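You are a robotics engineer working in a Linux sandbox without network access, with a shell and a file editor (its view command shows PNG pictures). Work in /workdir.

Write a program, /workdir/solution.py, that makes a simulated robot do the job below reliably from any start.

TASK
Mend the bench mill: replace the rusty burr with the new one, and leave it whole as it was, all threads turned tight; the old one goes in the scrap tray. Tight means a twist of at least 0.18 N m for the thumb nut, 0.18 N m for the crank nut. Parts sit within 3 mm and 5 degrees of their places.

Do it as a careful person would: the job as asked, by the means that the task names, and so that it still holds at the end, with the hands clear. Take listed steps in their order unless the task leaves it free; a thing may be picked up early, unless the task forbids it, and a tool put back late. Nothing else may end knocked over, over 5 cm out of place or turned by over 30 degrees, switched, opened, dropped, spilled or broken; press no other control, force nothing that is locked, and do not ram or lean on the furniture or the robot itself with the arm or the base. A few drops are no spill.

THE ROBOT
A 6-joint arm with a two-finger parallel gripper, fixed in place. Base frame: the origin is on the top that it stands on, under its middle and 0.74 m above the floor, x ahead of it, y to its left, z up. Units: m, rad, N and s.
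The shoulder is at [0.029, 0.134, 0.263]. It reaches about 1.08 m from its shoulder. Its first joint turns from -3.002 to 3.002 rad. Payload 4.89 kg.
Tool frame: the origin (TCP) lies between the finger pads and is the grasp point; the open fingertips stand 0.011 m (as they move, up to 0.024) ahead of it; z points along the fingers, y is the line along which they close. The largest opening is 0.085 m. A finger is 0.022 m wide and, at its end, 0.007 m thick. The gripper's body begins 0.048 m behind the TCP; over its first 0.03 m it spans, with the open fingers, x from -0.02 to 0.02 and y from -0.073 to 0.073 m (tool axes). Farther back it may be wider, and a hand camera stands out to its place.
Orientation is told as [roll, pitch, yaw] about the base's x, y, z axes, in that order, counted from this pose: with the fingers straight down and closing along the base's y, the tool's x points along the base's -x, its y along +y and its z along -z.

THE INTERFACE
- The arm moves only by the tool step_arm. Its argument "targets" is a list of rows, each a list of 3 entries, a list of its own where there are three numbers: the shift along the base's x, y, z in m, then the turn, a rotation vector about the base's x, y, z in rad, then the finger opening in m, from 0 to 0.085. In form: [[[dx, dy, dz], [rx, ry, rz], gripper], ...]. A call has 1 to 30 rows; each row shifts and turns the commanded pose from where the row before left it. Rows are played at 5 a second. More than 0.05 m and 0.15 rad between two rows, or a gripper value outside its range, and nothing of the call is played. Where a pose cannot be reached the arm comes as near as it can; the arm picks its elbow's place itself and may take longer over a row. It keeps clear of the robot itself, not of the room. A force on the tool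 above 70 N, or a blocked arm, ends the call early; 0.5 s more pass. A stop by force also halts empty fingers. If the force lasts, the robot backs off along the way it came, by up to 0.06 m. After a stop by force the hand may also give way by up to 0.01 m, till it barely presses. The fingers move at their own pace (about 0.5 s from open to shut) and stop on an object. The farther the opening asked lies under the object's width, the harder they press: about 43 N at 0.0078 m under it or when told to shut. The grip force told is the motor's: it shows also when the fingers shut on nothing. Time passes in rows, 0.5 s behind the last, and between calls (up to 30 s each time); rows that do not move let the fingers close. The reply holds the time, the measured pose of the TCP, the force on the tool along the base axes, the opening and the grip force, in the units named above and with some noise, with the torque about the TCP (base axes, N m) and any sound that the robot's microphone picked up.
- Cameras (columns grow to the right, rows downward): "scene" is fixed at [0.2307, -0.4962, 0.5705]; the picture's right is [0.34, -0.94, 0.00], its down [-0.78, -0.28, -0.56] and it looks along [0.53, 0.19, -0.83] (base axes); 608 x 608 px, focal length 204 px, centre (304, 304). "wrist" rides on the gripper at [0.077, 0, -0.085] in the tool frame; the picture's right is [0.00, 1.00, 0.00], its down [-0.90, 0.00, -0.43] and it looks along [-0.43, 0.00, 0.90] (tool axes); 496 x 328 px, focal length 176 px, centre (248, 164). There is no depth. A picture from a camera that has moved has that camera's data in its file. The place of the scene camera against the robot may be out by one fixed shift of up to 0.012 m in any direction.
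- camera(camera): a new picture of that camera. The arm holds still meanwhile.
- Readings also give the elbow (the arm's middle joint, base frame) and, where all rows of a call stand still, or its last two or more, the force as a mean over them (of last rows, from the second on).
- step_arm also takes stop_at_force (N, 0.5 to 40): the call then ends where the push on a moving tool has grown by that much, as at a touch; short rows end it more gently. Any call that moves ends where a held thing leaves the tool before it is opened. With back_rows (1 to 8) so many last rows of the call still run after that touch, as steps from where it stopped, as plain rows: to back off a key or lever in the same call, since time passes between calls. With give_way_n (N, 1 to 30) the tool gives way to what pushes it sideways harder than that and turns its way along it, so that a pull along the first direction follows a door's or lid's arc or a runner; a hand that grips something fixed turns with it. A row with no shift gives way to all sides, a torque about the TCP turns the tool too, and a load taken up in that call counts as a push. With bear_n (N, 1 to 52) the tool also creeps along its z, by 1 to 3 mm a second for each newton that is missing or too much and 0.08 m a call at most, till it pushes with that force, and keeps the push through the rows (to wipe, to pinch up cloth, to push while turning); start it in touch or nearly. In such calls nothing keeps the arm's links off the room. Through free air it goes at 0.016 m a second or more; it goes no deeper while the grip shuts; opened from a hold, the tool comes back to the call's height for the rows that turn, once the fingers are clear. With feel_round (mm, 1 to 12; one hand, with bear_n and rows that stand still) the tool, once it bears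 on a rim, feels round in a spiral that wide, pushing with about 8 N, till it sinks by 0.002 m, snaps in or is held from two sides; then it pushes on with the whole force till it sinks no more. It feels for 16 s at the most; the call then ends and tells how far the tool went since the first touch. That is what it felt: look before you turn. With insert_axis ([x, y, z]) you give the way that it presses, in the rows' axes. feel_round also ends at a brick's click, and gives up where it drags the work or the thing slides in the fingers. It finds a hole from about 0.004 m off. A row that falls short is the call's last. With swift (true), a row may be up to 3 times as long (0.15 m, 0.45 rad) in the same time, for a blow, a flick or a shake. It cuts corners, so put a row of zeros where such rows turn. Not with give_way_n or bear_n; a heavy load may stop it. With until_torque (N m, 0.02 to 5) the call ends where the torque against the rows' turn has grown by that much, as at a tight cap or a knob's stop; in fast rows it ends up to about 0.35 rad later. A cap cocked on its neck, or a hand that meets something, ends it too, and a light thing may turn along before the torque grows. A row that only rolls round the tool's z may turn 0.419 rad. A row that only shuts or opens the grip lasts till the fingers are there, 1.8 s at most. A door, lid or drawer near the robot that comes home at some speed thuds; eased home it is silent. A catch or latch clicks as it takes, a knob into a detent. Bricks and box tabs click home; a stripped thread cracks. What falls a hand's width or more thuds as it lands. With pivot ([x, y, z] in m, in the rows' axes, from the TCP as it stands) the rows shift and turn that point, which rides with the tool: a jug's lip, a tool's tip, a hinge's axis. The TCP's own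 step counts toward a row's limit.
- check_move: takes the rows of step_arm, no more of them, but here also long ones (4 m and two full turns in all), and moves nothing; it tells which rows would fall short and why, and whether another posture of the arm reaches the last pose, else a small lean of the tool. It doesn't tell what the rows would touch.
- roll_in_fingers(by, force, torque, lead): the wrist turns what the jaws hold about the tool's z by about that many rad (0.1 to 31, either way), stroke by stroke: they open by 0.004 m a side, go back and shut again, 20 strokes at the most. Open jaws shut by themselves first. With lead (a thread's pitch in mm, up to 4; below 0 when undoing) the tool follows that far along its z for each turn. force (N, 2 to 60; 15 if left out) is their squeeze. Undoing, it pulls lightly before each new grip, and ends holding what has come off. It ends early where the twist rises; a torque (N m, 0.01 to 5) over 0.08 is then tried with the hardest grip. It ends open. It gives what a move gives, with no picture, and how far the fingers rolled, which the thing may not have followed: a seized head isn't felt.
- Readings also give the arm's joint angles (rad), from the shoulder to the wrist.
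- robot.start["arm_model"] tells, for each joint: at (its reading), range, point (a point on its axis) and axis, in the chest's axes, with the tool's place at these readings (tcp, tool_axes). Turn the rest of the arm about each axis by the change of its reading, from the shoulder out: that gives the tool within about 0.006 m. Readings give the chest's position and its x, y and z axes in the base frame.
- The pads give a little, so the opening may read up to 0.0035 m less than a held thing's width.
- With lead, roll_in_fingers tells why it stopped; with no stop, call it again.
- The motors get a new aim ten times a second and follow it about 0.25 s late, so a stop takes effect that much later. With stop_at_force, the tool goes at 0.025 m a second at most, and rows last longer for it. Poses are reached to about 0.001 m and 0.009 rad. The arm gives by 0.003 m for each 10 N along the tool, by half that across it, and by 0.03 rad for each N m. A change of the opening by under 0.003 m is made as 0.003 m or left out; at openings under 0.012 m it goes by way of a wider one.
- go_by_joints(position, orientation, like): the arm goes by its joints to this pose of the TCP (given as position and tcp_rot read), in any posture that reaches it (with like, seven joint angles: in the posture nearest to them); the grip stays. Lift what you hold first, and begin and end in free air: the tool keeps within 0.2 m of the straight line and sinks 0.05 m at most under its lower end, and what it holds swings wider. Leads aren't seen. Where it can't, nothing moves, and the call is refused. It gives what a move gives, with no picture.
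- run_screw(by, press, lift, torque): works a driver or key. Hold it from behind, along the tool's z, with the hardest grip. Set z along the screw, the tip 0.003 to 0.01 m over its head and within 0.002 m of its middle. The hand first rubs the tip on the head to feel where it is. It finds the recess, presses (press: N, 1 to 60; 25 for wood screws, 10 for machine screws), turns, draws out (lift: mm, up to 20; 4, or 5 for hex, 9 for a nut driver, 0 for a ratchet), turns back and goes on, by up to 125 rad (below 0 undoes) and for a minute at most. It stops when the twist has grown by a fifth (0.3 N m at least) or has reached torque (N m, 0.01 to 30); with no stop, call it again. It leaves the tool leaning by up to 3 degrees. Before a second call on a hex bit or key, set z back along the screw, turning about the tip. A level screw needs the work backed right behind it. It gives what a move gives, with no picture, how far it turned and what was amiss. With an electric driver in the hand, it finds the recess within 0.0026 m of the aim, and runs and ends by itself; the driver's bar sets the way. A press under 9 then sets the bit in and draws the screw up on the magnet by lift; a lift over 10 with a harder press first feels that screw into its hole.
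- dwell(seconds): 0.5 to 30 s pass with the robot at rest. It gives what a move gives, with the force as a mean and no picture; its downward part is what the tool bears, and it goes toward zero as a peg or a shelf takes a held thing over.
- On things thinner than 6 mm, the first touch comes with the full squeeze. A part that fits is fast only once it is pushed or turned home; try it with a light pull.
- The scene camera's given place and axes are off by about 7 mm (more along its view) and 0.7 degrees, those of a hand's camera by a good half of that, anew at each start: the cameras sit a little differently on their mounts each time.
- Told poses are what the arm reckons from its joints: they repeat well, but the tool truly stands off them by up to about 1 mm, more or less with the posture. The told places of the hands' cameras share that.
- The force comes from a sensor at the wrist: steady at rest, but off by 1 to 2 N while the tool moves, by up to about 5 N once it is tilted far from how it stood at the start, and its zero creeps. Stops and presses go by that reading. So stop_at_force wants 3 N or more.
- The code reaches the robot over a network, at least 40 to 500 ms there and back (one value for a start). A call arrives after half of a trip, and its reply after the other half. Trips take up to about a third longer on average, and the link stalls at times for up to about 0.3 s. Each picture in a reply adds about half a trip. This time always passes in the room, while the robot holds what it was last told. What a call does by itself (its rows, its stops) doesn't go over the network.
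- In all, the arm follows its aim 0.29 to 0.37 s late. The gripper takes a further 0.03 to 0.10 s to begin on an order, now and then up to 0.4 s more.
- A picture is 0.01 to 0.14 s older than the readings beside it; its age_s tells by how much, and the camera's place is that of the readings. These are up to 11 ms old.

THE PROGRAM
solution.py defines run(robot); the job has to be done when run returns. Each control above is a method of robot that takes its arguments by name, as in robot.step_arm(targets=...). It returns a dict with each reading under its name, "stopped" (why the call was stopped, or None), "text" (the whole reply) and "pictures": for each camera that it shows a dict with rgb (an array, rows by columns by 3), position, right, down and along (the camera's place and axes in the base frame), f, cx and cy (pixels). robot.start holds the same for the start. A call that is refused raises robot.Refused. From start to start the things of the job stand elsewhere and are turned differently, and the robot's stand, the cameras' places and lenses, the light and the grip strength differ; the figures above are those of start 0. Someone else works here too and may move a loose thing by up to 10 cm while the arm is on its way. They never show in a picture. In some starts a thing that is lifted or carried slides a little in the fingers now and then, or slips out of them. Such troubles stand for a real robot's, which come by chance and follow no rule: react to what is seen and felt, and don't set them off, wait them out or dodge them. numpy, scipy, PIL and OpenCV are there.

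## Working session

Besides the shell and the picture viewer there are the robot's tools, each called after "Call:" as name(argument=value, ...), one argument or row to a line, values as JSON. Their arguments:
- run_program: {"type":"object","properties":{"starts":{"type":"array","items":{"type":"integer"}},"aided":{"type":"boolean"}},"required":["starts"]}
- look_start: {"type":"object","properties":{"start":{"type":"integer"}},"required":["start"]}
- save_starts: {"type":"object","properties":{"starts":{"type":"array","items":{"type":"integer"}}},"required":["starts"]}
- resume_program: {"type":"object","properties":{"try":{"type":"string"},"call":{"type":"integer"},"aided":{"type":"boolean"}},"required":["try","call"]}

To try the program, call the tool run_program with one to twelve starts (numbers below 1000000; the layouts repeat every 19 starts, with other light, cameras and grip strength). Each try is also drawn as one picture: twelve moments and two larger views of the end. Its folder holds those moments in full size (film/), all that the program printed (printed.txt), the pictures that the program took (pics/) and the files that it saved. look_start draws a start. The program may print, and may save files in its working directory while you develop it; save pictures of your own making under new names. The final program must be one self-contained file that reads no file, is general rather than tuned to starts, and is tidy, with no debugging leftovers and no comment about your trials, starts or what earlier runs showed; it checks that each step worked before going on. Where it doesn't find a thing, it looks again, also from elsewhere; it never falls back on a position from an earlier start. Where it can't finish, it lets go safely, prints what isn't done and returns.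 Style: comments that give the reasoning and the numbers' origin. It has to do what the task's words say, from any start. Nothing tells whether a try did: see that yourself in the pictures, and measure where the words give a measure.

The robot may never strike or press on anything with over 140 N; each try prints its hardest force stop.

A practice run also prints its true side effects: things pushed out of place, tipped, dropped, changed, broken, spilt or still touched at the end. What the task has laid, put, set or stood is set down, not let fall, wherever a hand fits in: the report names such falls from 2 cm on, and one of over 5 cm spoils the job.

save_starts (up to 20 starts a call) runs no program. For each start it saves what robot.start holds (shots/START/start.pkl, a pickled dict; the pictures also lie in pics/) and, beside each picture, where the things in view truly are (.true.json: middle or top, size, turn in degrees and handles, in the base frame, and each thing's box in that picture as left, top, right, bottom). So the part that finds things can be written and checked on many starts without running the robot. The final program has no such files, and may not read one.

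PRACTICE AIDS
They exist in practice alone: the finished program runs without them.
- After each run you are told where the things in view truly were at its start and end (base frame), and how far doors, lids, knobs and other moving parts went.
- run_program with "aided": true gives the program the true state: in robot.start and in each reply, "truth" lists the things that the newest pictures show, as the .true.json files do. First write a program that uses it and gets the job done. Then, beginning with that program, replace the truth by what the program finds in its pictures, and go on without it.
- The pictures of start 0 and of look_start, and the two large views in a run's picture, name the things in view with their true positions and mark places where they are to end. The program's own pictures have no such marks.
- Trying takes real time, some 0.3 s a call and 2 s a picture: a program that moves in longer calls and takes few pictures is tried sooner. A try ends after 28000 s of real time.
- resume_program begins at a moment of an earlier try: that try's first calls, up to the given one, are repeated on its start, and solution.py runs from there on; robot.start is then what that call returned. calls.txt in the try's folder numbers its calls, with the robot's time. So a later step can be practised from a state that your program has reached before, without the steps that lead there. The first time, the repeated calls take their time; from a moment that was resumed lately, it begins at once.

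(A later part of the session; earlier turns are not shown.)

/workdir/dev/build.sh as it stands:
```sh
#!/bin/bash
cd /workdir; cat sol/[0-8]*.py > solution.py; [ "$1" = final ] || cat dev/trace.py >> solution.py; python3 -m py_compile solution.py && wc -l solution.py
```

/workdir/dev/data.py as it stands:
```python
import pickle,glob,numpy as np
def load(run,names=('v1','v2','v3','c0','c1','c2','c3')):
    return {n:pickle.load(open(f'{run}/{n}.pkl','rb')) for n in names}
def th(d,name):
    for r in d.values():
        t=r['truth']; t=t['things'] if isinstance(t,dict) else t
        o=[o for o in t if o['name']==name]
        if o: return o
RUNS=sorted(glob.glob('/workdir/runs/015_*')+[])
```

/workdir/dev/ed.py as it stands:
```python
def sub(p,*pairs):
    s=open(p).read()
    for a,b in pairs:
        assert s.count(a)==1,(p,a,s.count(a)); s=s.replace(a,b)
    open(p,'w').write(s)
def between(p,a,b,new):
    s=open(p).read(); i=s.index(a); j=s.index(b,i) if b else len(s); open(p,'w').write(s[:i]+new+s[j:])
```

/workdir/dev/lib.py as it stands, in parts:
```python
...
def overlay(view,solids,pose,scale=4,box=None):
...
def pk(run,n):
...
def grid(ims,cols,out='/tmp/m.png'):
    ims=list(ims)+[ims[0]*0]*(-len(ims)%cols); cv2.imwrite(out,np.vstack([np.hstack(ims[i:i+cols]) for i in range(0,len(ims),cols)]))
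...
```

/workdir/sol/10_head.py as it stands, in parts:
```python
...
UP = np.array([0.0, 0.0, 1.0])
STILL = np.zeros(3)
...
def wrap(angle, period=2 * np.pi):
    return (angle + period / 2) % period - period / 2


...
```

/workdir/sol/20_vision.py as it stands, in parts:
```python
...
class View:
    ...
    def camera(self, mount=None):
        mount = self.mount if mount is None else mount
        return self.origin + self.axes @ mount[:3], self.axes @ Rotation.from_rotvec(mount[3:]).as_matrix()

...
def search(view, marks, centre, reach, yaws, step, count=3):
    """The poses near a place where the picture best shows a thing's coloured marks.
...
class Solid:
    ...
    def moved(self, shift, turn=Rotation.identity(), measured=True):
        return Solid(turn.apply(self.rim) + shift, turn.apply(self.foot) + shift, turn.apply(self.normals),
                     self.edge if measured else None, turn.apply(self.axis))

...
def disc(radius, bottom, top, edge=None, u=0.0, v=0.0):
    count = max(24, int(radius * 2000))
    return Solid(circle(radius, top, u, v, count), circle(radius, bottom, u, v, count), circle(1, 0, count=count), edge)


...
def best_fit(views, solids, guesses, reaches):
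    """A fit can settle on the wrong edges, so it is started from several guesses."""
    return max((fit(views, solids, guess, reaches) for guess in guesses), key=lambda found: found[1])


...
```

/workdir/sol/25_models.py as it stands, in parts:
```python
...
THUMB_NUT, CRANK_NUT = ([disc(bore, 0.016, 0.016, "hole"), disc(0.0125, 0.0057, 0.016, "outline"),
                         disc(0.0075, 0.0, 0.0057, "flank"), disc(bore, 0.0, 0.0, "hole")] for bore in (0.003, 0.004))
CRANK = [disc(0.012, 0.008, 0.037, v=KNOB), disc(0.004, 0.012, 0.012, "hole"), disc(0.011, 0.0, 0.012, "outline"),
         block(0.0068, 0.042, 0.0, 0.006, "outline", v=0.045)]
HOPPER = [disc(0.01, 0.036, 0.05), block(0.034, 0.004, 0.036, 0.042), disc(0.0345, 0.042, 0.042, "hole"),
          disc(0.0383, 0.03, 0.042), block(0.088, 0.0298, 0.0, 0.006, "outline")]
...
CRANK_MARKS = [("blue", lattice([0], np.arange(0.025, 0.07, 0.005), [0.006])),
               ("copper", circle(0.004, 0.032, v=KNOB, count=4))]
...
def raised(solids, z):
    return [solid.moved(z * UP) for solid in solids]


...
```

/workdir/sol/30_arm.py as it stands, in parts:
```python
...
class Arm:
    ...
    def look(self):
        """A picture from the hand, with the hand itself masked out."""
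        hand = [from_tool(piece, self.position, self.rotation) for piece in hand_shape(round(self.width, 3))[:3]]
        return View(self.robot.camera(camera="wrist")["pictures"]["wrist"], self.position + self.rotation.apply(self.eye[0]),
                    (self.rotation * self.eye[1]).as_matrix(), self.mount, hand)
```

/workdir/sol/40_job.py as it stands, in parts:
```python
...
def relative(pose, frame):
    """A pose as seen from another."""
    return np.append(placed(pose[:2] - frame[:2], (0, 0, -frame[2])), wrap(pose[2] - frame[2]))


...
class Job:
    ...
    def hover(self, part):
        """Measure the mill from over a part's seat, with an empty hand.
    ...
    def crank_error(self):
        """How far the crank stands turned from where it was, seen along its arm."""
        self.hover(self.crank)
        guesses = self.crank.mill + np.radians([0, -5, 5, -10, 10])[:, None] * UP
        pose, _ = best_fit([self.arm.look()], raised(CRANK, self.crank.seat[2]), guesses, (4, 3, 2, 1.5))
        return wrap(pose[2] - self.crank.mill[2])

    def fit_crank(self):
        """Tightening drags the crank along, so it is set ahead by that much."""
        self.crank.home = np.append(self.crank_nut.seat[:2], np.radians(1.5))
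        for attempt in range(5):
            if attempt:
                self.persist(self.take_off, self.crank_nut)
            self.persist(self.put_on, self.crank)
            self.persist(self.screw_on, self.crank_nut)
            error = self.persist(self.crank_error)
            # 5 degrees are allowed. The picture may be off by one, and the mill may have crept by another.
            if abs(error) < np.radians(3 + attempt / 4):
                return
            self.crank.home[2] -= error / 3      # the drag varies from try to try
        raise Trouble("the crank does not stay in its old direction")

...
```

```bash
cd /workdir; cat > /tmp/ce.py <<'E'
exec(open('/workdir/dev/lib.py').read())
import os
ims=[];rows=[]
for f in sorted(glob.glob('runs/*/trace.txt')):
    run=f.split('/')[1]; T=open(f).read()
    for m in re.finditer(r'#(\d+) PIC crank_error.*\n\s+fit crank_error\S* \[([^\]]*)\]',T):
        n=int(m[1])
        if not os.path.exists(f'runs/{run}/p{n:04d}.pkl'): continue
        v=pk(run,n); t=[o for o in v.truth if o['name']=='mill crank']
        if not t: continue
        g=np.array([float(x) for x in m[2].split()])*[1e-3,1e-3,np.pi/180]
        G=g+np.radians([0,-5,5,-10,10])[:,None]*UP
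        old,qo=best_fit([v],raised(CRANK,0.154),G,(4,3,2,1.5))
        S=raised(CRANK[:1],0.154)+raised(CRANK_NUT[1:2],0.166)+[CRANK[2].moved(0.154*UP,measured=False)]+raised(CRANK[3:],0.154)
        new,qn=best_fit([v],S,G,(4,3,2,1.5))
        ty=np.radians(t[0]['yaw']-90)
        rows.append([np.degrees(wrap(old[2]-ty)),np.degrees(wrap(new[2]-ty))])
        print(run,n,'true %.1f'%np.degrees(wrap(ty-g[2])),'err old %.1f (%.2f) new %.1f (%.2f)'%(rows[-1][0],qo,rows[-1][1],qn),relative(old,g)[:2]*1e3,relative(new,g)[:2]*1e3)
        ims.append(overlay(v,S,new,3,(300,560)))
print(np.mean(rows,0),np.std(rows,0)); grid(ims[-10:],5,'/tmp/m3.png')
E
python3 /tmp/ce.py
```

```text
020_start41 517 true -1.7 err old -0.6 (0.61) new 0.6 (0.83) [-0.99  0.77] [-0.   -0.34]
020_start46 511 true 2.7 err old 0.2 (0.66) new 1.0 (0.91) [-0.75  0.37] [ 0.   -0.11]
020_start47 553 true -0.9 err old -0.8 (0.61) new -0.1 (0.81) [-0.79  0.39] [-0.13 -0.99]
020_start53 495 true -0.5 err old 1.1 (0.62) new 0.8 (0.79) [0.45 0.95] [ 0.22 -0.06]
028_start106 741 true 0.1 err old 0.5 (0.57) new 0.2 (0.90) [0.07 0.55] [-0.28 -0.15]
028_start8 513 true -0.2 err old 1.3 (0.59) new 0.9 (0.92) [0.93 1.05] [ 0.43 -0.23]
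032_start201 525 true -1.0 err old -0.3 (0.65) new 0.2 (0.90) [-0.7  -0.11] [-0.22 -0.79]
032_start202 568 true -1.9 err old 1.0 (0.57) new 0.9 (0.85) [0.4  1.67] [ 0.34 -0.7 ]
032_start204 599 true -1.3 err old -0.1 (0.62) new 0.8 (0.94) [-0.69  1.09] [-0.17 -0.01]
032_start206 509 true -1.9 err old -1.5 (0.49) new -0.0 (0.74) [-1.17 -0.47] [ 0.14 -0.1 ]
032_start206 624 true 3.0 err old -0.8 (0.58) new -0.2 (0.81) [-1.13  0.42] [-0.56 -0.09]
032_start8 497 true -0.5 err old 0.0 (0.62) new 0.3 (0.83) [-0.63  0.54] [-0.4  -0.64]
038_start20 494 true 1.0 err old -1.2 (0.61) new -0.9 (0.77) [-0.96  1.09] [-0.54 -0.16]
038_start203 486 true 1.1 err old 0.1 (0.61) new 0.5 (0.81) [-0.65  0.63] [-0.35  0.11]
038_start27 508 true -2.3 err old 1.3 (0.55) new 0.6 (0.77) [0.6  1.73] [ 0.04 -0.35]
038_start8 504 true 2.6 err old 1.2 (0.62) new 0.7 (0.77) [0.18 0.87] [ 0.04 -0.04]
038_start8 646 true -3.4 err old 0.2 (0.61) new 0.9 (0.91) [-0.69  0.61] [-0.1  -0.23]
039_start105 514 true 2.0 err old -1.9 (0.63) new 0.3 (0.75) [-1.22  0.38] [ 0.3  -0.65]
039_start207 719 true 0.7 err old -1.1 (0.51) new 0.7 (0.79) [-1.35 -0.29] [ 0.37 -0.12]
041_start301 638 true -0.2 err old -0.1 (0.59) new 0.9 (0.87) [-0.37  1.21] [ 0.43 -0.47]
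041_start303 743 true -0.7 err old 1.1 (0.66) new 1.0 (0.92) [0.09 1.31] [0.05 0.14]
042_start105 1133 true 1.3 err old 0.8 (0.57) new 1.6 (0.89) [-0.15  1.49] [ 0.37 -0.31]
042_start106 568 true 1.8 err old -0.2 (0.63) new 0.1 (0.96) [-0.47  1.25] [-0.17 -0.12]
042_start20 521 true -0.2 err old -0.7 (0.50) new -0.4 (0.94) [-0.77  0.83] [-0.5  -0.84]
042_start200 736 true -0.8 err old -1.5 (0.61) new -0.5 (0.77) [-1.03  0.28] [-0.09 -1.7 ]
042_start203 751 true 3.3 err old 0.2 (0.61) new 0.6 (0.87) [-0.8   0.64] [-0.37 -0.64]
042_start207 532 true 0.4 err old 0.1 (0.64) new 0.1 (0.85) [0.19 1.46] [ 0.3  -0.78]
042_start301 588 true -1.1 err old 0.7 (0.58) new 1.0 (0.89) [-0.48  1.23] [-0.29 -0.58]
042_start303 665 true -1.2 err old 1.4 (0.61) new 1.3 (0.83) [-0.15  0.38] [-0.19 -0.29]
043_start105 589 true 0.6 err old -1.1 (0.59) new -0.6 (0.87) [-0.42  1.35] [ 0.09 -0.41]
043_start106 656 true -2.1 err old 0.2 (0.63) new 0.8 (0.81) [-0.36  1.63] [0.07 0.76]
043_start20 647 true 0.1 err old -1.1 (0.57) new 0.0 (0.85) [-0.84  0.39] [ 0.24 -0.74]
043_start200 552 true -2.1 err old -2.0 (0.61) new -0.6 (0.79) [-0.96  0.41] [ 0.17 -0.98]
043_start200 674 true 1.8 err old -0.9 (0.55) new -0.1 (0.83) [-0.58  0.76] [ 0.15 -1.29]
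043_start203 615 true 0.3 err old -0.3 (0.66) new -0.1 (0.79) [-0.64  0.89] [-0.49  0.18]
043_start207 585 true -2.6 err old 0.4 (0.54) new 0.7 (0.77) [0.13 1.8 ] [ 0.35 -1.14]
043_start301 498 true -0.8 err old -0.7 (0.61) new 0.6 (0.83) [-0.69  0.89] [ 0.2  -1.02]
043_start303 548 true -1.1 err old 0.1 (0.63) new 0.6 (0.83) [-0.82  0.76] [-0.31 -0.86]
043_start7 548 true -0.1 err old 0.1 (0.64) new 0.5 (0.81) [0.02 1.02] [ 0.4  -0.81]
043_start8 529 true -3.4 err old -0.2 (0.63) new 1.3 (0.87) [-0.82  1.18] [0.14 0.53]
[-0.13  0.43] [0.9  0.57]
```

View /tmp/m3.png

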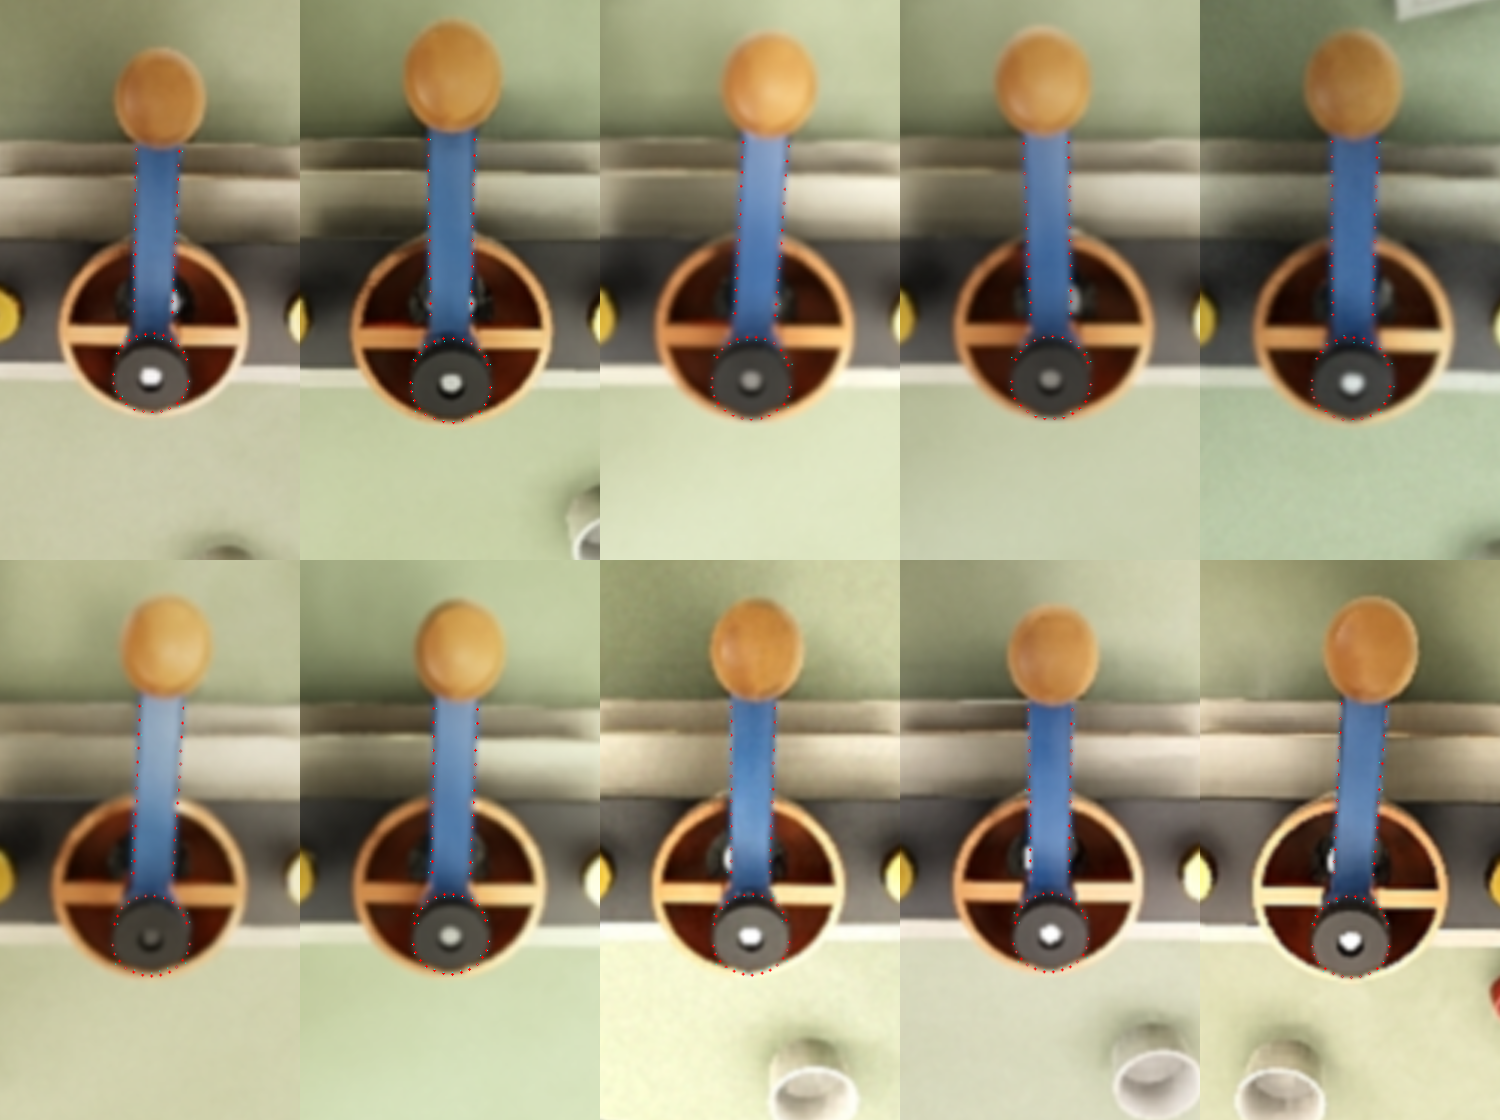

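```bash
cd /workdir; rm -rf sol_v7; cp -r sol sol_v7; python3 - <<'E'
exec(open('dev/ed.py').read())
sub('sol/40_job.py',
("""        self.hover(self.crank)
        guesses = self.crank.mill + np.radians([0, -5, 5, -10, 10])[:, None] * UP
        pose, _ = best_fit([self.arm.look()], raised(CRANK, self.crank.seat[2]), guesses, (4, 3, 2, 1.5))
        return wrap(pose[2] - self.crank.mill[2])
""","""        crank = self.crank
        self.hover(crank)
        view, marks = self.arm.look(), [(colour, points + crank.seat) for colour, points in CRANK_MARKS]
        guess = search(view, marks, crank.mill, 0.0, np.radians(np.arange(360)), 0.001, 1)[0][1]
        guesses = guess + np.radians([0, -4, 4])[:, None] * UP      # the colours fit anywhere within the arm's width
        pose, _ = best_fit([view], raised(CLAMPED_CRANK, crank.seat[2]), guesses, (4, 3, 2, 1.5))
        return wrap(pose[2] - crank.mill[2])
"""),
("""            # 5 degrees are allowed. The picture may be off by one, and the mill may have crept by another.
            if abs(error) < np.radians(3 + attempt / 4):
                return
            self.crank.home[2] -= error / 3      # the drag varies from try to try
""","""            # 3 mm at the crank's middle are 4 degrees. The picture may be off by one; the hub's play takes another.
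            if abs(error) < np.radians(2 + attempt / 3):
                return
            self.crank.home[2] -= np.clip(error, -0.1, 0.1) / 3      # the drag varies from try to try
"""))
sub('sol/25_models.py',
("""HOPPER = [disc(0.01,""","""CLAMPED_CRANK = [CRANK[0], CRANK_NUT[1].moved(0.012 * UP), CRANK[2].moved(STILL, measured=False), CRANK[3]]
HOPPER = [disc(0.01,"""))
E
cat > /tmp/ce.py <<'E'
exec(open('/workdir/dev/lib.py').read())
import os,types
rows=[]
for f in sorted(glob.glob('runs/*/trace.txt')):
    run=f.split('/')[1]; T=open(f).read()
    for m in re.finditer(r'#(\d+) PIC crank_error.*\n\s+fit crank_error\S* \[([^\]]*)\]',T):
        n=int(m[1])
        if not os.path.exists(f'runs/{run}/p{n:04d}.pkl'): continue
        v=pk(run,n); t=[o for o in v.truth if o['name']=='mill crank']
        if not t: continue
        g=np.array([float(x) for x in m[2].split()])*[1e-3,1e-3,np.pi/180]
        N=types.SimpleNamespace
        e=Job.crank_error(N(crank=N(seat=np.array([0,0,.154]),mill=g),hover=lambda p:0,arm=N(look=lambda:v)))
        ty=np.radians(t[0]['yaw']-90)
        rows.append([np.degrees(e),np.degrees(wrap(e+g[2]-ty))])
rows=np.array(rows); print(rows.T); print(rows.mean(0),rows.std(0))
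E
python3 /tmp/ce.py
python3 - <<'E'
from PIL import Image, ImageDraw
fs=['297','303','329','337','363','372']
im=Image.new('RGB',(3*620,2*560))
for k,n in enumerate(fs):
    p=Image.open(f'/workdir/runs/055_start516/pics/{n}_wrist.png').convert('RGB').crop((93,48,403,328)).resize((620,560),Image.LANCZOS)
    ImageDraw.Draw(p).text((5,5),f'pic {n}',fill=(255,0,0))
    im.paste(p,((k%3)*620,(k//3)*560))
im.save('/tmp/m2.png')
E
```

```text
[[-1.06  3.7  -1.01  0.27  0.34  0.79 -0.75 -1.09 -0.42 -2.19  2.69 -0.21  0.12  1.5  -1.61  3.29 -2.68  2.33  1.37  0.74  0.42  2.88  1.95 -0.63 -1.34  3.92  0.59 -0.05  0.15 -0.05 -1.38  0.11 -2.55  1.67  0.19 -1.75
  -0.72 -0.47  0.39 -2.26]
 [ 0.64  1.   -0.11  0.77  0.24  0.99  0.25  0.81  0.88 -0.29 -0.31  0.29 -0.88  0.4   0.69  0.69  0.72  0.33  0.67  0.94  1.12  1.58  0.15 -0.43 -0.54  0.62  0.19  1.05  1.35 -0.65  0.72  0.01 -0.45 -0.13 -0.11  0.85
   0.08  0.63  0.49  1.14]]
[0.18 0.41] [1.66 0.58]
```

View /tmp/m2.png

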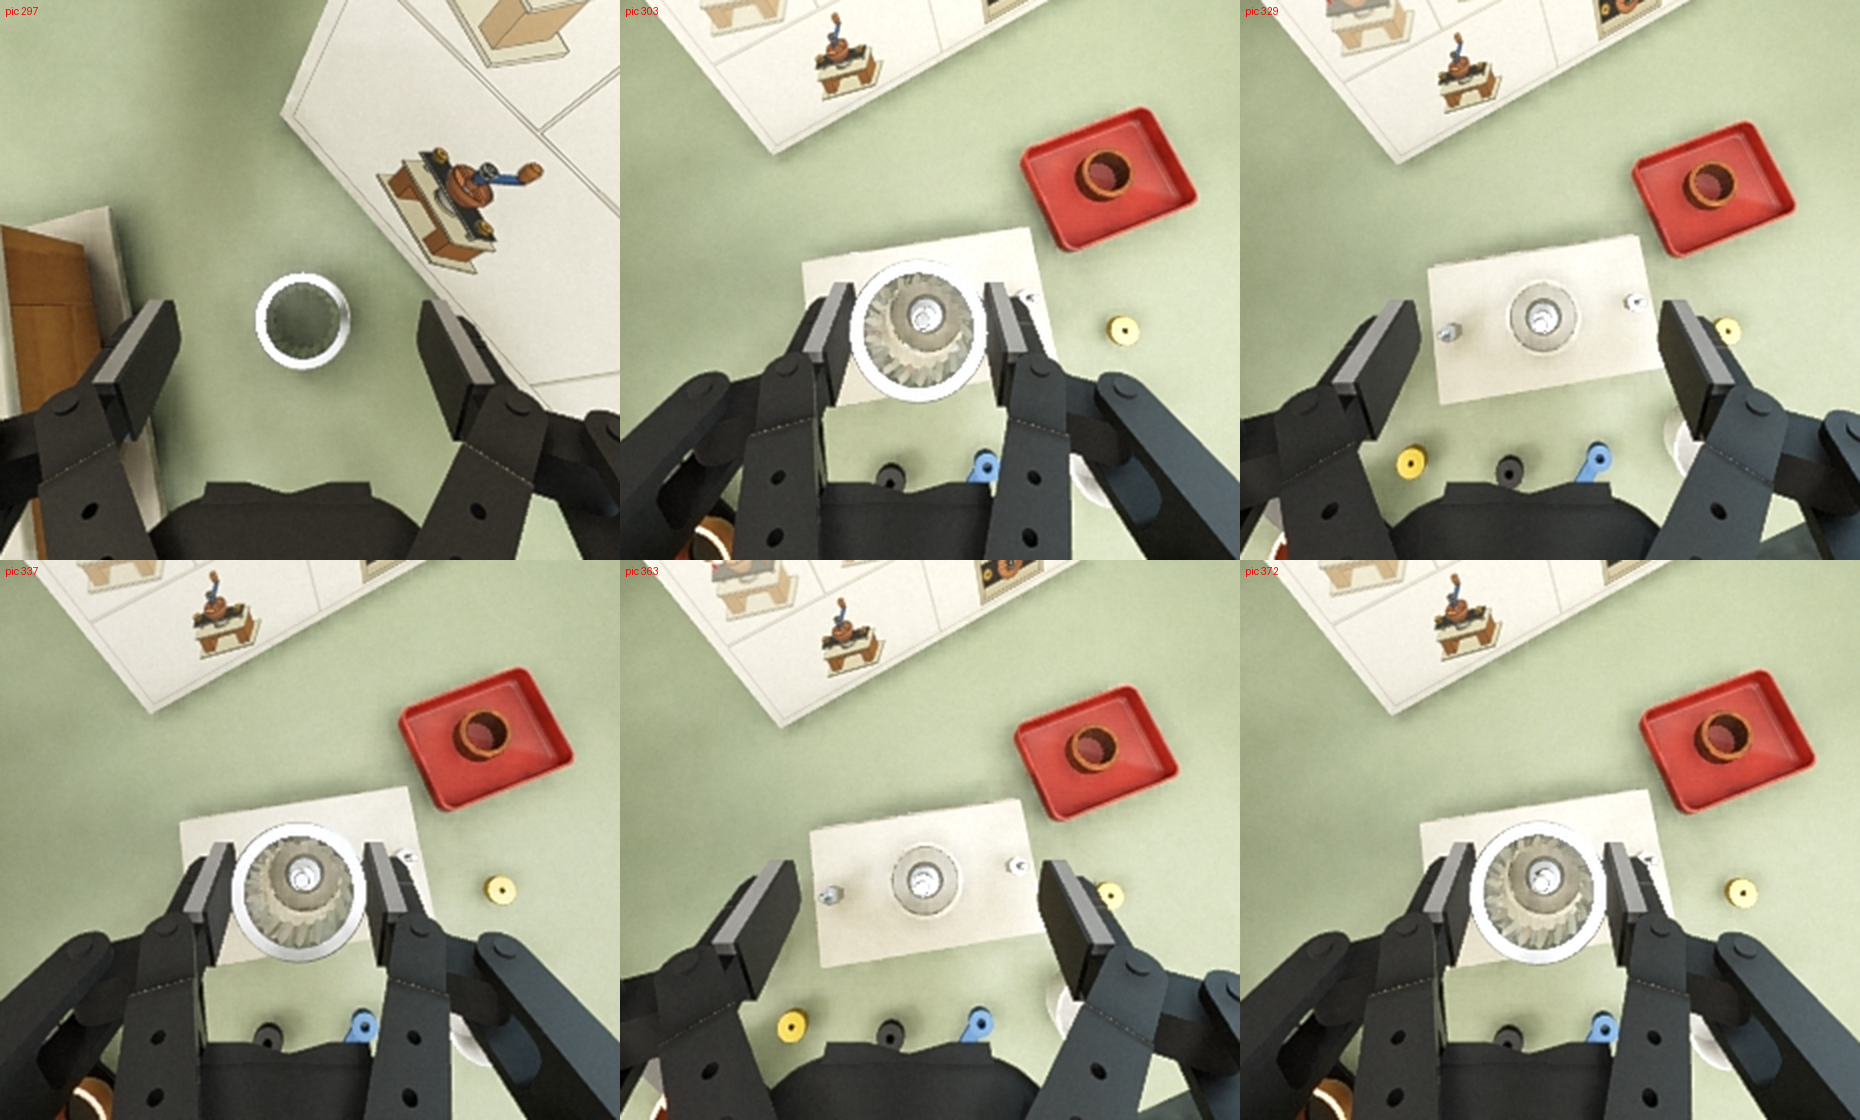

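```bash
cd /workdir; dev/build.sh
```

```text
1645 solution.py
```

Call:
run_program(
  starts=[516,511],
  aided=true,
)

```text
start 516: the program ran to its end; ended at 1198 s after 497 calls; force stops 0; side effects: none; picture: runs/056_start516/film.png
truly, at the start (base frame, m): bench mill middle [0.543, -0.387, 0.089], turned -12.0 degrees; grinding cone middle [0.543, -0.387, 0.086], turned -12.0 degrees; burr middle [0.568, -0.227, 0.011], turned 78.0 degrees; copper hopper middle [0.543, -0.387, 0.123], turned -12.0 degrees; mill crank middle [0.552, -0.345, 0.173], turned 78.0 degrees; thumb nut middle [0.473, -0.372, 0.112], turned -12.0 degrees; thumb nut middle [0.614, -0.402, 0.112], turned -12.0 degrees; crank nut middle [0.543, -0.387, 0.174], turned -12.0 degrees; rusty burr middle [0.543, -0.387, 0.087], turned -12.0 degrees; burr scrap top [0.752, -0.33, 0.004], turned 0.0 degrees
truly, at the end (base frame, m): bench mill middle [0.543, -0.386, 0.089], turned -12.0 degrees; grinding cone middle [0.543, -0.386, 0.086], turned -12.0 degrees; burr middle [0.543, -0.386, 0.087], turned -6.0 degrees; copper hopper middle [0.543, -0.386, 0.123], turned -12.0 degrees; mill crank middle [0.552, -0.345, 0.172], turned 77.0 degrees; thumb nut middle [0.473, -0.371, 0.112], turned -22.0 degrees; thumb nut middle [0.613, -0.401, 0.112], turned -7.0 degrees; crank nut middle [0.543, -0.386, 0.174], turned 141.0 degrees; rusty burr middle [0.752, -0.328, 0.015], turned -16.0 degrees; burr scrap top [0.752, -0.33, 0.004], turned 0.0 degrees; leaflet middle [0.637, -0.046, 0.133], turned 11.0 degrees
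The mill has its new burr and is whole again; the rusty burr is in the tray.
sim end 1198.0

start 511: the program ran to its end; ended at 1270 s after 496 calls; force stops 0; side effects: none; picture: runs/056_start511/film.png
truly, at the start (base frame, m): bench mill middle [0.41, -0.4, 0.089], turned -33.0 degrees; grinding cone middle [0.41, -0.4, 0.086], turned -33.0 degrees; burr middle [0.205, -0.38, 0.011], turned 43.0 degrees; copper hopper middle [0.41, -0.4, 0.123], turned -33.0 degrees; mill crank middle [0.433, -0.365, 0.173], turned 57.0 degrees; thumb nut middle [0.35, -0.361, 0.112], turned -33.0 degrees; thumb nut middle [0.471, -0.439, 0.112], turned -33.0 degrees; crank nut middle [0.41, -0.4, 0.174], turned -33.0 degrees; rusty burr middle [0.41, -0.4, 0.087], turned -33.0 degrees; burr scrap top [0.652, -0.38, 0.004], turned 0.0 degrees; leaflet middle [0.52, -0.094, 0.133], turned 20.0 degrees; scrap tray middle [0.652, -0.38, 0.013], turned 0.0 degrees; white grounds cup middle [0.537, -0.595, 0.019], turned -14.0 degrees
truly, at the end (base frame, m): bench mill middle [0.41, -0.399, 0.089], turned -33.0 degrees; grinding cone middle [0.41, -0.399, 0.086], turned -33.0 degrees; burr middle [0.411, -0.399, 0.087], turned -42.0 degrees; copper hopper middle [0.41, -0.399, 0.123], turned -33.0 degrees; mill crank middle [0.433, -0.364, 0.172], turned 56.0 degrees; thumb nut middle [0.35, -0.36, 0.112], turned 15.0 degrees; thumb nut middle [0.47, -0.438, 0.112], turned -59.0 degrees; crank nut middle [0.41, -0.399, 0.174], turned -93.0 degrees; rusty burr middle [0.65, -0.375, 0.015], turned -4.0 degrees; burr scrap top [0.652, -0.38, 0.004], turned 0.0 degrees; leaflet middle [0.52, -0.094, 0.133], turned 20.0 degrees
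The mill has its new burr and is whole again; the rusty burr is in the tray.
sim end 1269.7
```

```bash
cd /workdir; sed -n 255,286p runs/055_start516/calls.txt | tr '\n' ';'; echo; awk '/== scrap/,/== put_on hopper/' runs/056_start516/trace.txt | grep -v "search\|fit spot" | cut -c1-210 | head -70; for f in runs/04[2-3]*/trace.txt runs/056*/trace.txt; do awk '/== put_on new burr/,/== put_on hopper/' $f | grep "feel_to<insert" | cut -c1-120 | sed "s|^|$(basename $(dirname $f)) |"; done
```

```text
255 648.1 s camera;256 650.0 s step_arm;257 651.6 s step_arm;258 655.6 s step_arm;259 657.4 s step_arm;260 662.1 s step_arm;261 662.2 s camera;262 664.3 s step_arm;263 671.0 s step_arm;264 673.8 s step_arm;265 674.8 s step_arm;266 675.7 s step_arm;267 676.8 s step_arm;268 677.7 s step_arm;269 678.6 s step_arm;270 680.3 s step_arm;271 681.2 s step_arm;272 682.1 s step_arm;273 683.2 s step_arm;274 684.1 s step_arm;275 685.0 s step_arm;276 686.7 s step_arm;277 689.4 s step_arm;278 690.7 s step_arm;279 690.9 s check_move;280 694.2 s step_arm;281 701.0 s step_arm;282 702.1 s step_arm;283 703.2 s step_arm;284 706.5 s step_arm;285 706.6 s camera;286 707.0 s check_move;
== scrap rusty burr
#220 568.5 go<travel [ 787.3 -250.8  299.9] [-0.002, 0.005, -2.026] F [-0.2, -0.7, -0.1] Mz -0.04 w 0.0851 j1 -0.508    
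#221 PIC look_at<lookouts ('copper hopper', [0.302, -0.507, 0.025], -49.0, 0)
#223 572.4 go<travel [ 543.8 -386.8  250.1] [0.002, 0.632, -1.941] F [-0.7, -1.3, 0.3] Mz -0.06 w 0.0851 j1 -1.077    
#224 PIC hover<take_off
   fit hover<take_off [ 543.4 -387.1  347.9] -> [ 543.7  -386.91  348.04] 0.94 
#225 574.1 go<reach_in [ 542.8 -389.3  250.1] [0.002, 0.632, -1.941] F [-0.2, -1.4, 0.0] Mz -0.03 w 0.0652 j1 -1.08    
#226 580.8 feel_to<lower_fingers [ 542.9 -389.   161.2] [0.002, 0.632, -1.941] F [-0.5, -1.3, 0.5] Mz -0.04 w 0.0652 j1 -1.08 stop_at_force   
#227 585.1 feel_to<lower_fingers [ 542.7 -389.5  107.3] [0.002, 0.632, -1.941] F [-0.5, -1.2, 1.0] Mz -0.04 w 0.0652 j1 -1.08 stop_at_force   
#228 PIC see_between_fingers<take_off
   fit see_between_fingers<take_off [ 543.7 -386.9  348. ] -> [ 542.75 -387.07  348.13] 0.91 
   fit see_between_fingers<take_off [ 546.7 -386.9  348. ] -> [ 547.81 -387.32  348.05] 0.34 
   fit see_between_fingers<take_off [ 545.2 -384.3  348. ] -> [ 542.74 -387.07  348.13] 0.91 
   fit see_between_fingers<take_off [ 542.2 -384.3  348. ] -> [ 542.74 -387.07  348.13] 0.91 
   fit see_between_fingers<take_off [ 540.7 -386.9  348. ] -> [ 542.75 -387.08  348.13] 0.91 
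   fit see_between_fingers<take_off [ 542.2 -389.5  348. ] -> [ 542.74 -387.08  348.13] 0.91 
   fit see_between_fingers<take_off [ 545.2 -389.5  348. ] -> [ 542.74 -387.08  348.13] 0.91 
#229 586.6 grasp<take_off [ 542.8 -389.6  107.7] [0.004, 0.632, -1.941] F [-0.3, -1.5, 1.2] Mz -0.05 w 0.0493 j1 -1.08    
#230 589.3 feel_to<lift_off [ 543.3 -389.6  137.9] [0.002, 0.63, -1.941] F [-0.2, -0.3, -1.7] Mz -0.05 w 0.0493 j1 -1.08 stop_at_force   
#231 590.4 go<go_height [ 542.9 -388.9  222. ] [0.0, 0.632, -1.942] F [-0.3, -1.5, -1.7] Mz -0.02 w 0.0493 j1 -1.08    
#233 594.0 go<travel [ 751.1 -330.5   81.2] [-0.005, 0.633, -2.019] F [-0.2, -1.2, -0.9] Mz 0.0 w 0.0493 j1 -0.803    
#234 600.8 feel_to<set_down [ 750.9 -330.6   36.2] [-0.005, 0.633, -2.019] F [0.1, -1.2, -0.5] Mz 0.02 w 0.0493 j1 -0.803 stop_at_force   
#235 601.9 feel_to<set_down [ 751.1 -330.8   36.2] [-0.005, 0.633, -2.018] F [-0.2, -1.4, 0.9] Mz 0.01 w 0.0493 j1 -0.803 stop_at_force stopped in row 3: the force on the tool changed by as much as was asked; t
#236 603.0 set_down<scrap [ 751.  -330.8   36.1] [-0.005, 0.633, -2.018] F [-0.3, -1.2, 0.6] Mz 0.0 w 0.0655 j1 -0.803    
#237 604.1 go<go_height [ 750.9 -330.6   85.9] [0.004, 0.628, -2.014] F [-0.4, -1.4, 0.0] Mz -0.03 w 0.0655 j1 -0.803    
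#238 607.7 go<travel [ 790.7 -247.   300.2] [-0.002, 0.0, -2.016] F [-0.3, -0.7, -0.7] Mz -0.01 w 0.0851 j1 -0.501    
#239 PIC look_at<lookouts ('rusty burr', [0.752, -0.328, 0.015], -16.0, 0)
== put_on new burr
#240 611.2 go<travel [ 543.4 -387.1  250.1] [0.004, 0.632, -1.935] F [0.2, -1.2, 0.4] Mz -0.01 w 0.0851 j1 -1.079    
#241 PIC hover<put_on
   fit hover<put_on [ 543.7 -386.9  348. ] -> [ 543.62 -386.99  348.08] 0.93 
#243 615.3 go<travel [ 571.4 -229.   249.7] [0.007, 0.629, -0.484] F [0.2, -2.9, -0.5] Mz -0.29 w 0.0851 j1 -0.628    
#244 622.0 feel_to<travel [ 571.5 -229.3  160.5] [0.007, 0.628, -0.485] F [-1.3, -2.4, -1.1] Mz -0.31 w 0.0851 j1 -0.628 stop_at_force   
#245 627.3 feel_to<travel [ 571.5 -228.9   91.9] [0.007, 0.628, -0.484] F [-1.1, -2.7, -0.9] Mz -0.32 w 0.0851 j1 -0.628 stop_at_force   
#246 PIC pick<put_on
#247 629.3 go<travel [ 571.6 -228.9   92. ] [0.007, 0.628, -0.484] F [-0.8, -3.2, -0.9] Mz -0.34 w 0.0652 j1 -0.628    
#248 630.8 feel_to<travel [ 571.7 -229.    82.3] [0.007, 0.628, -0.485] F [-0.6, -2.5, -1.0] Mz -0.26 w 0.0652 j1 -0.628 stop_at_force   
#249 634.9 feel_to<lower_fingers [ 570.9 -229.1   31.8] [0.007, 0.628, -0.485] F [-0.8, -2.5, -0.6] Mz -0.28 w 0.0652 j1 -0.628 stop_at_force   
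#250 636.6 grasp<take [ 571.  -229.1   32. ] [0.007, 0.628, -0.484] F [-0.9, -2.4, -0.3] Mz -0.29 w 0.0484 j1 -0.628    
#251 641.4 go<travel [ 541.4 -389.8  226.7] [0.009, 0.63, -1.934] F [-0.5, -1.4, -0.8] Mz -0.05 w 0.0484 j1 -1.084    
#252 PIC see_between_fingers<put_on ('burr', [0.543, -0.387, 0.206], -6.0, 0)
   fit see_between_fingers<put_on [ 542.7 -387.1  348. ] -> [ 542.62 -386.97  348.06] 0.72 
   fit see_between_fingers<put_on [ 545.7 -387.1  348. ] -> [ 542.62 -386.97  348.06] 0.72 
   fit see_between_fingers<put_on [ 544.2 -384.5  348. ] -> [ 542.62 -387.    348.07] 0.68 
   fit see_between_fingers<put_on [ 541.2 -384.5  348. ] -> [ 542.63 -386.98  348.06] 0.70 
   fit see_between_fingers<put_on [ 539.7 -387.1  348. ] -> [ 542.62 -387.    348.07] 0.68 
   fit see_between_fingers<put_on [ 541.2 -389.7  348. ] -> [ 542.63 -386.97  348.06] 0.72 
   fit see_between_fingers<put_on [ 544.2 -389.7  348. ] -> [ 542.62 -387.01  348.07] 0.68 
#253 643.6 go<travel [ 541.4 -389.8  226.7] [0.009, 0.63, -1.934] F [-0.8, -1.2, -0.6] Mz -0.08 w 0.0484 j1 -1.084    
#254 650.4 feel_to<insert [ 541.8 -390.2  138.5] [0.009, 0.63, -1.934] F [-0.4, -0.9, -0.2] Mz -0.04 w 0.0484 j1 -1.082 stop_at_force   
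#255 653.6 feel_to<insert [ 541.6 -390.3  107.9] [0.009, 0.63, -1.934] F [-0.9, -1.5, 0.4] Mz -0.07 w 0.0484 j1 -1.084 stop_at_force stopped in row 12: the force on the tool changed by as much as was asked; the
#256 654.7 release<put_on [ 541.6 -390.3  107.8] [0.009, 0.63, -1.925] F [-0.7, -1.1, 0.8] Mz -0.07 w 0.0655 j1 -1.082    
#257 656.2 go<go_height [ 541.3 -390.   250.2] [-0.007, 0.628, -1.934] F [-0.1, -1.2, -0.2] Mz -0.04 w 0.0655 j1 -1.079    
== put_on hopper
== scrap rusty burr
#495 1193.1 go<travel [ 791.1 -246.9  300.1] [0.0, 0.004, -2.0] F [-0.5, -0.5, -0.7] Mz -0.02 w 0.0851 j1 -0.501    
#496 PIC look_at<lookouts
== withdraw
#497 1198.0 go<travel [580.    0.2 449.9] [0.0, -0.002, 0.007] F [0.1, -0.6, 0.0] Mz -0.03 w 0.0851 j1 -0.262    
043_start105 #346 956.8 feel_to<insert [ 427.9 -366.9  138.3] [-0.005, 0.632, -1.396] F [3.7, -0.3, -0.3] Mz 0.29 w 0.05 j1 -1.121 st
043_start105 #347 960.1 feel_to<insert [ 427.8 -366.9  107.7] [-0.005, 0.634, -1.396] F [3.5, -0.6, 1.6] Mz 0.29 w 0.05 j1 -1.121 sto
043_start106 #281 756.0 feel_to<insert [ 466.4 -348.8  138.6] [-0.002, 0.627, -2.18] F [0.8, 0.6, -0.4] Mz 0.02 w 0.0496 j1 -1.199 st
043_start106 #282 759.1 feel_to<insert [ 465.9 -348.9  108.3] [0.0, 0.628, -2.18] F [1.4, 0.4, 2.2] Mz 0.04 w 0.0496 j1 -1.201 stop_a
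043_start20 #301 731.5 feel_to<insert [ 498.1 -328.4  138.2] [-0.005, 0.636, -2.107] F [-0.5, 0.0, -1.9] Mz -0.1 w 0.05 j1 -1.124 st
043_start20 #302 734.6 feel_to<insert [ 498.2 -329.   107.8] [-0.004, 0.635, -2.105] F [-0.8, 0.5, -1.1] Mz -0.13 w 0.05 j1 -1.124 s
043_start200 #255 694.5 feel_to<insert [ 427.1 -366.9  138.1] [0.002, 0.63, -1.386] F [0.6, 0.1, -0.8] Mz 0.11 w 0.05 j1 -1.122 stop_
043_start200 #256 697.7 feel_to<insert [ 427.8 -367.   108.5] [0.002, 0.63, -1.386] F [0.7, -0.1, 0.9] Mz 0.12 w 0.05 j1 -1.122 stop_
043_start203 #362 904.2 feel_to<insert [ 420.4 -290.3  138.5] [-0.005, 0.633, -2.011] F [-0.9, -0.1, -0.9] Mz -0.07 w 0.0484 j1 -1.21
043_start203 #363 907.4 feel_to<insert [ 420.9 -290.2  108. ] [-0.005, 0.635, -2.011] F [-0.7, -0.7, 0.9] Mz -0.06 w 0.0484 j1 -1.211
043_start207 #345 859.6 feel_to<insert [ 410.3 -403.7  138.5] [0.0, 0.628, -1.456] F [-0.6, 1.4, 0.3] Mz -0.03 w 0.0492 j1 -1.185 sto
043_start207 #346 862.8 feel_to<insert [ 410.8 -404.3  108.3] [0.002, 0.628, -1.456] F [-0.5, 1.4, 1.7] Mz -0.01 w 0.0492 j1 -1.185 s
043_start301 #257 687.2 feel_to<insert [ 460.5 -276.   138.7] [0.005, 0.623, -2.1] F [1.3, -1.2, -0.4] Mz 0.16 w 0.049 j1 -1.143 stop
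043_start301 #258 690.3 feel_to<insert [ 460.6 -277.   107.9] [0.005, 0.625, -2.1] F [1.0, -0.4, 2.4] Mz 0.06 w 0.049 j1 -1.145 stop_
043_start303 #311 811.2 feel_to<insert [ 529.9 -412.6  138.7] [-0.005, 0.637, -2.157] F [-0.1, -0.6, 0.5] Mz 0.03 w 0.0495 j1 -1.141 
043_start303 #312 814.2 feel_to<insert [ 530.4 -411.9  108.5] [-0.005, 0.637, -2.157] F [0.1, -0.9, 2.3] Mz 0.06 w 0.0493 j1 -1.141 s
043_start7 #292 768.9 feel_to<insert [ 436.  -412.7  138.3] [-0.005, 0.63, -1.594] F [-1.3, 1.3, -0.3] Mz -0.1 w 0.0499 j1 -1.18 st
043_start7 #293 772.1 feel_to<insert [ 435.6 -411.9  107.9] [-0.003, 0.63, -1.594] F [-1.7, 0.3, 1.5] Mz -0.11 w 0.0499 j1 -1.18 st
043_start8 #259 758.0 feel_to<insert [ 426.4 -369.8  138.6] [0.0, 0.632, -1.576] F [0.1, -0.4, -0.8] Mz 0.02 w 0.05 j1 -1.166 stop_
043_start8 #260 761.4 feel_to<insert [ 425.9 -370.   108.2] [0.0, 0.634, -1.576] F [0.2, -0.8, 1.1] Mz 0.0 w 0.05 j1 -1.168 stop_at
056_start511 #251 680.6 feel_to<insert [ 410.6 -404.4  138.4] [0.002, 0.626, -1.457] F [-1.4, -0.8, -2.2] Mz -0.09 w 0.0489 j1 -1.185
056_start511 #252 683.9 feel_to<insert [ 410.9 -404.3  108.3] [0.002, 0.626, -1.457] F [-1.4, -1.2, -1.1] Mz -0.11 w 0.0489 j1 -1.185
056_start516 #254 650.4 feel_to<insert [ 541.8 -390.2  138.5] [0.009, 0.63, -1.934] F [-0.4, -0.9, -0.2] Mz -0.04 w 0.0484 j1 -1.082 
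056_start516 #255 653.6 feel_to<insert [ 541.6 -390.3  107.9] [0.009, 0.63, -1.934] F [-0.9, -1.5, 0.4] Mz -0.07 w 0.0484 j1 -1.084 s
```

```bash
cd /workdir; cat > solution.py <<'E'
def show(tag, r):
    print(tag, r["position"], r["tcp_rot"], r["contact_force"], r["moment"], r["width"], r["stopped"])
def things(r):
    t = r.get("truth") or []; t = t["things"] if isinstance(t, dict) else t
    print([(o["name"], o.get("centre"), o.get("tilt")) for o in t if o["name"] in ("burr", "bench mill", "grinding cone")])
def run(robot):
    show("start", robot.start)
    things(robot.camera(camera="wrist"))
    for k in range(3):
        show("push", robot.step_arm(targets=[[[0, 0, -0.0015], [0, 0, 0], 0.04], [[0, 0, 0], [0, 0, 0], 0.04]]))
    things(robot.camera(camera="wrist"))
    show("open", robot.step_arm(targets=[[[0, 0, 0], [0, 0, 0], 0.065]]))
    things(robot.camera(camera="wrist"))
E
```

```text
(no output)
```

Call:
resume_program(
  try="055_start516",
  call=264,
  aided=true,
)

```text
start 516: the program ran to its end; ended at 680 s after 7 calls; force stops 0; side effects: none; picture: runs/057_start516/film.png
truly, at the start (base frame, m): bench mill middle [0.543, -0.387, 0.089], turned -12.0 degrees; grinding cone middle [0.543, -0.387, 0.086], turned -12.0 degrees; burr middle [0.568, -0.227, 0.011], turned 78.0 degrees; copper hopper middle [0.543, -0.387, 0.123], turned -12.0 degrees; mill crank middle [0.552, -0.345, 0.173], turned 78.0 degrees; thumb nut middle [0.473, -0.372, 0.112], turned -12.0 degrees; thumb nut middle [0.614, -0.402, 0.112], turned -12.0 degrees; crank nut middle [0.543, -0.387, 0.174], turned -12.0 degrees; rusty burr middle [0.543, -0.387, 0.087], turned -12.0 degrees; burr scrap top [0.752, -0.33, 0.004], turned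 0.0 degrees
truly, at the end (base frame, m): bench mill middle [0.543, -0.386, 0.089], turned -12.0 degrees; grinding cone middle [0.543, -0.387, 0.086], turned -12.0 degrees; burr middle [0.542, -0.387, 0.087], turned -6.0 degrees; copper hopper middle [0.303, -0.504, 0.025], turned -58.0 degrees; mill crank middle [0.509, -0.551, 0.019], turned -145.0 degrees; thumb nut middle [0.383, -0.466, 0.008], turned 38.0 degrees; thumb nut middle [0.703, -0.466, 0.008], turned -30.0 degrees; crank nut middle [0.463, -0.507, 0.008], turned 117.0 degrees; rusty burr middle [0.752, -0.326, 0.015], turned -16.0 degrees; burr scrap top [0.752, -0.33, 0.004], turned 0.0 degrees; white grounds cup middle [0.637, -0.545, 0.019], turned -14.0 degrees; scrap tray middle [0.752, -0.33, 0.013], turned 0.0 degrees; leaflet middle [0.637, -0.046, 0.133], turned 11.0 degrees
start [0.5409, -0.3911, 0.1111] [-0.007, 0.634, -1.943] [-0.3, -1.1, 1.5] [-0.03, -0.01, -0.04] 0.0484 stopped in row 11: the force on the tool changed by as much as was asked; the commanded pose now lies on the row's line, as far along as the tool got
[('bench mill', [0.543, -0.386, 0.089], 0), ('grinding cone', [0.543, -0.387, 0.086], 0), ('burr', [0.542, -0.387, 0.088], 3)]
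push [0.5409, -0.3911, 0.111] [-0.005, 0.632, -1.942] [-0.7, -0.3, 3.8] [-0.03, -0.02, -0.05] 0.0484 None
push [0.5409, -0.3911, 0.111] [-0.005, 0.632, -1.942] [-0.7, 0.4, 6.6] [-0.03, 0.03, -0.03] 0.0484 None
push [0.5413, -0.3907, 0.1094] [-0.002, 0.634, -1.941] [-0.9, 2.6, 8.4] [-0.02, -0.1, -0.07] 0.0484 None
[('bench mill', [0.543, -0.386, 0.089], 0), ('grinding cone', [0.543, -0.387, 0.086], 0), ('burr', [0.542, -0.387, 0.087], 0)]
open [0.5413, -0.3907, 0.1094] [-0.002, 0.634, -1.941] [-0.4, -1.3, 0.2] [0.07, -0.04, -0.05] 0.0655 None
[('bench mill', [0.543, -0.386, 0.089], 0), ('grinding cone', [0.543, -0.387, 0.086], 0), ('burr', [0.542, -0.387, 0.087], 0)]
```

```bash
cd /workdir; dev/build.sh final; md5sum solution.py; python3 - <<'E'
import ast,re,collections
src=open('solution.py').read(); t=ast.parse(src)
names=[n.name for n in ast.walk(t) if isinstance(n,(ast.FunctionDef,ast.ClassDef))]+[x.id for n in t.body if isinstance(n,ast.Assign) for g in n.targets for x in ast.walk(g) if isinstance(x,ast.Name)]+[n.attr for n in ast.walk(t) if isinstance(n,ast.Attribute) and isinstance(n.ctx,ast.Store)]
used={n.id for n in ast.walk(t) if isinstance(n,ast.Name) and isinstance(n.ctx,ast.Load)}|{n.attr for n in ast.walk(t) if isinstance(n,ast.Attribute) and isinstance(n.ctx,ast.Load)}
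print('unused',set(names)-used); print(max(map(len,src.splitlines())))
E
grep -n -i "truth\|pickle\|[^_]open(\|debug\|trial\|start [0-9]\|trace" solution.py; grep -n "print(" solution.py
```

```text
1595 solution.py
41e668fac0b2b0b7e03faf8e68695e93  solution.py
unused {'run', '__init__'}
134
493:    def footprint(self, solid, pose):
500:        self.fixed[self.depth(~self.footprint(solid, pose)) < 0.03] = 0
507:                heights[self.footprint(solid, pose) & (heights < solid.top)] = solid.top
880:        bench.bare &= ~bench.footprint(disc(NEAR, 0.0, 0.0), (*arm.pivot, 0.0))
1540:                print(f"Trouble: {trouble}.")
1589:        print("The mill has its new burr and is whole again; the rusty burr is in the tray.")
1591:        print(f"The job is not done: {trouble}. {job.undone()}")
1595:        print("The hand could not be taken clear.")
```

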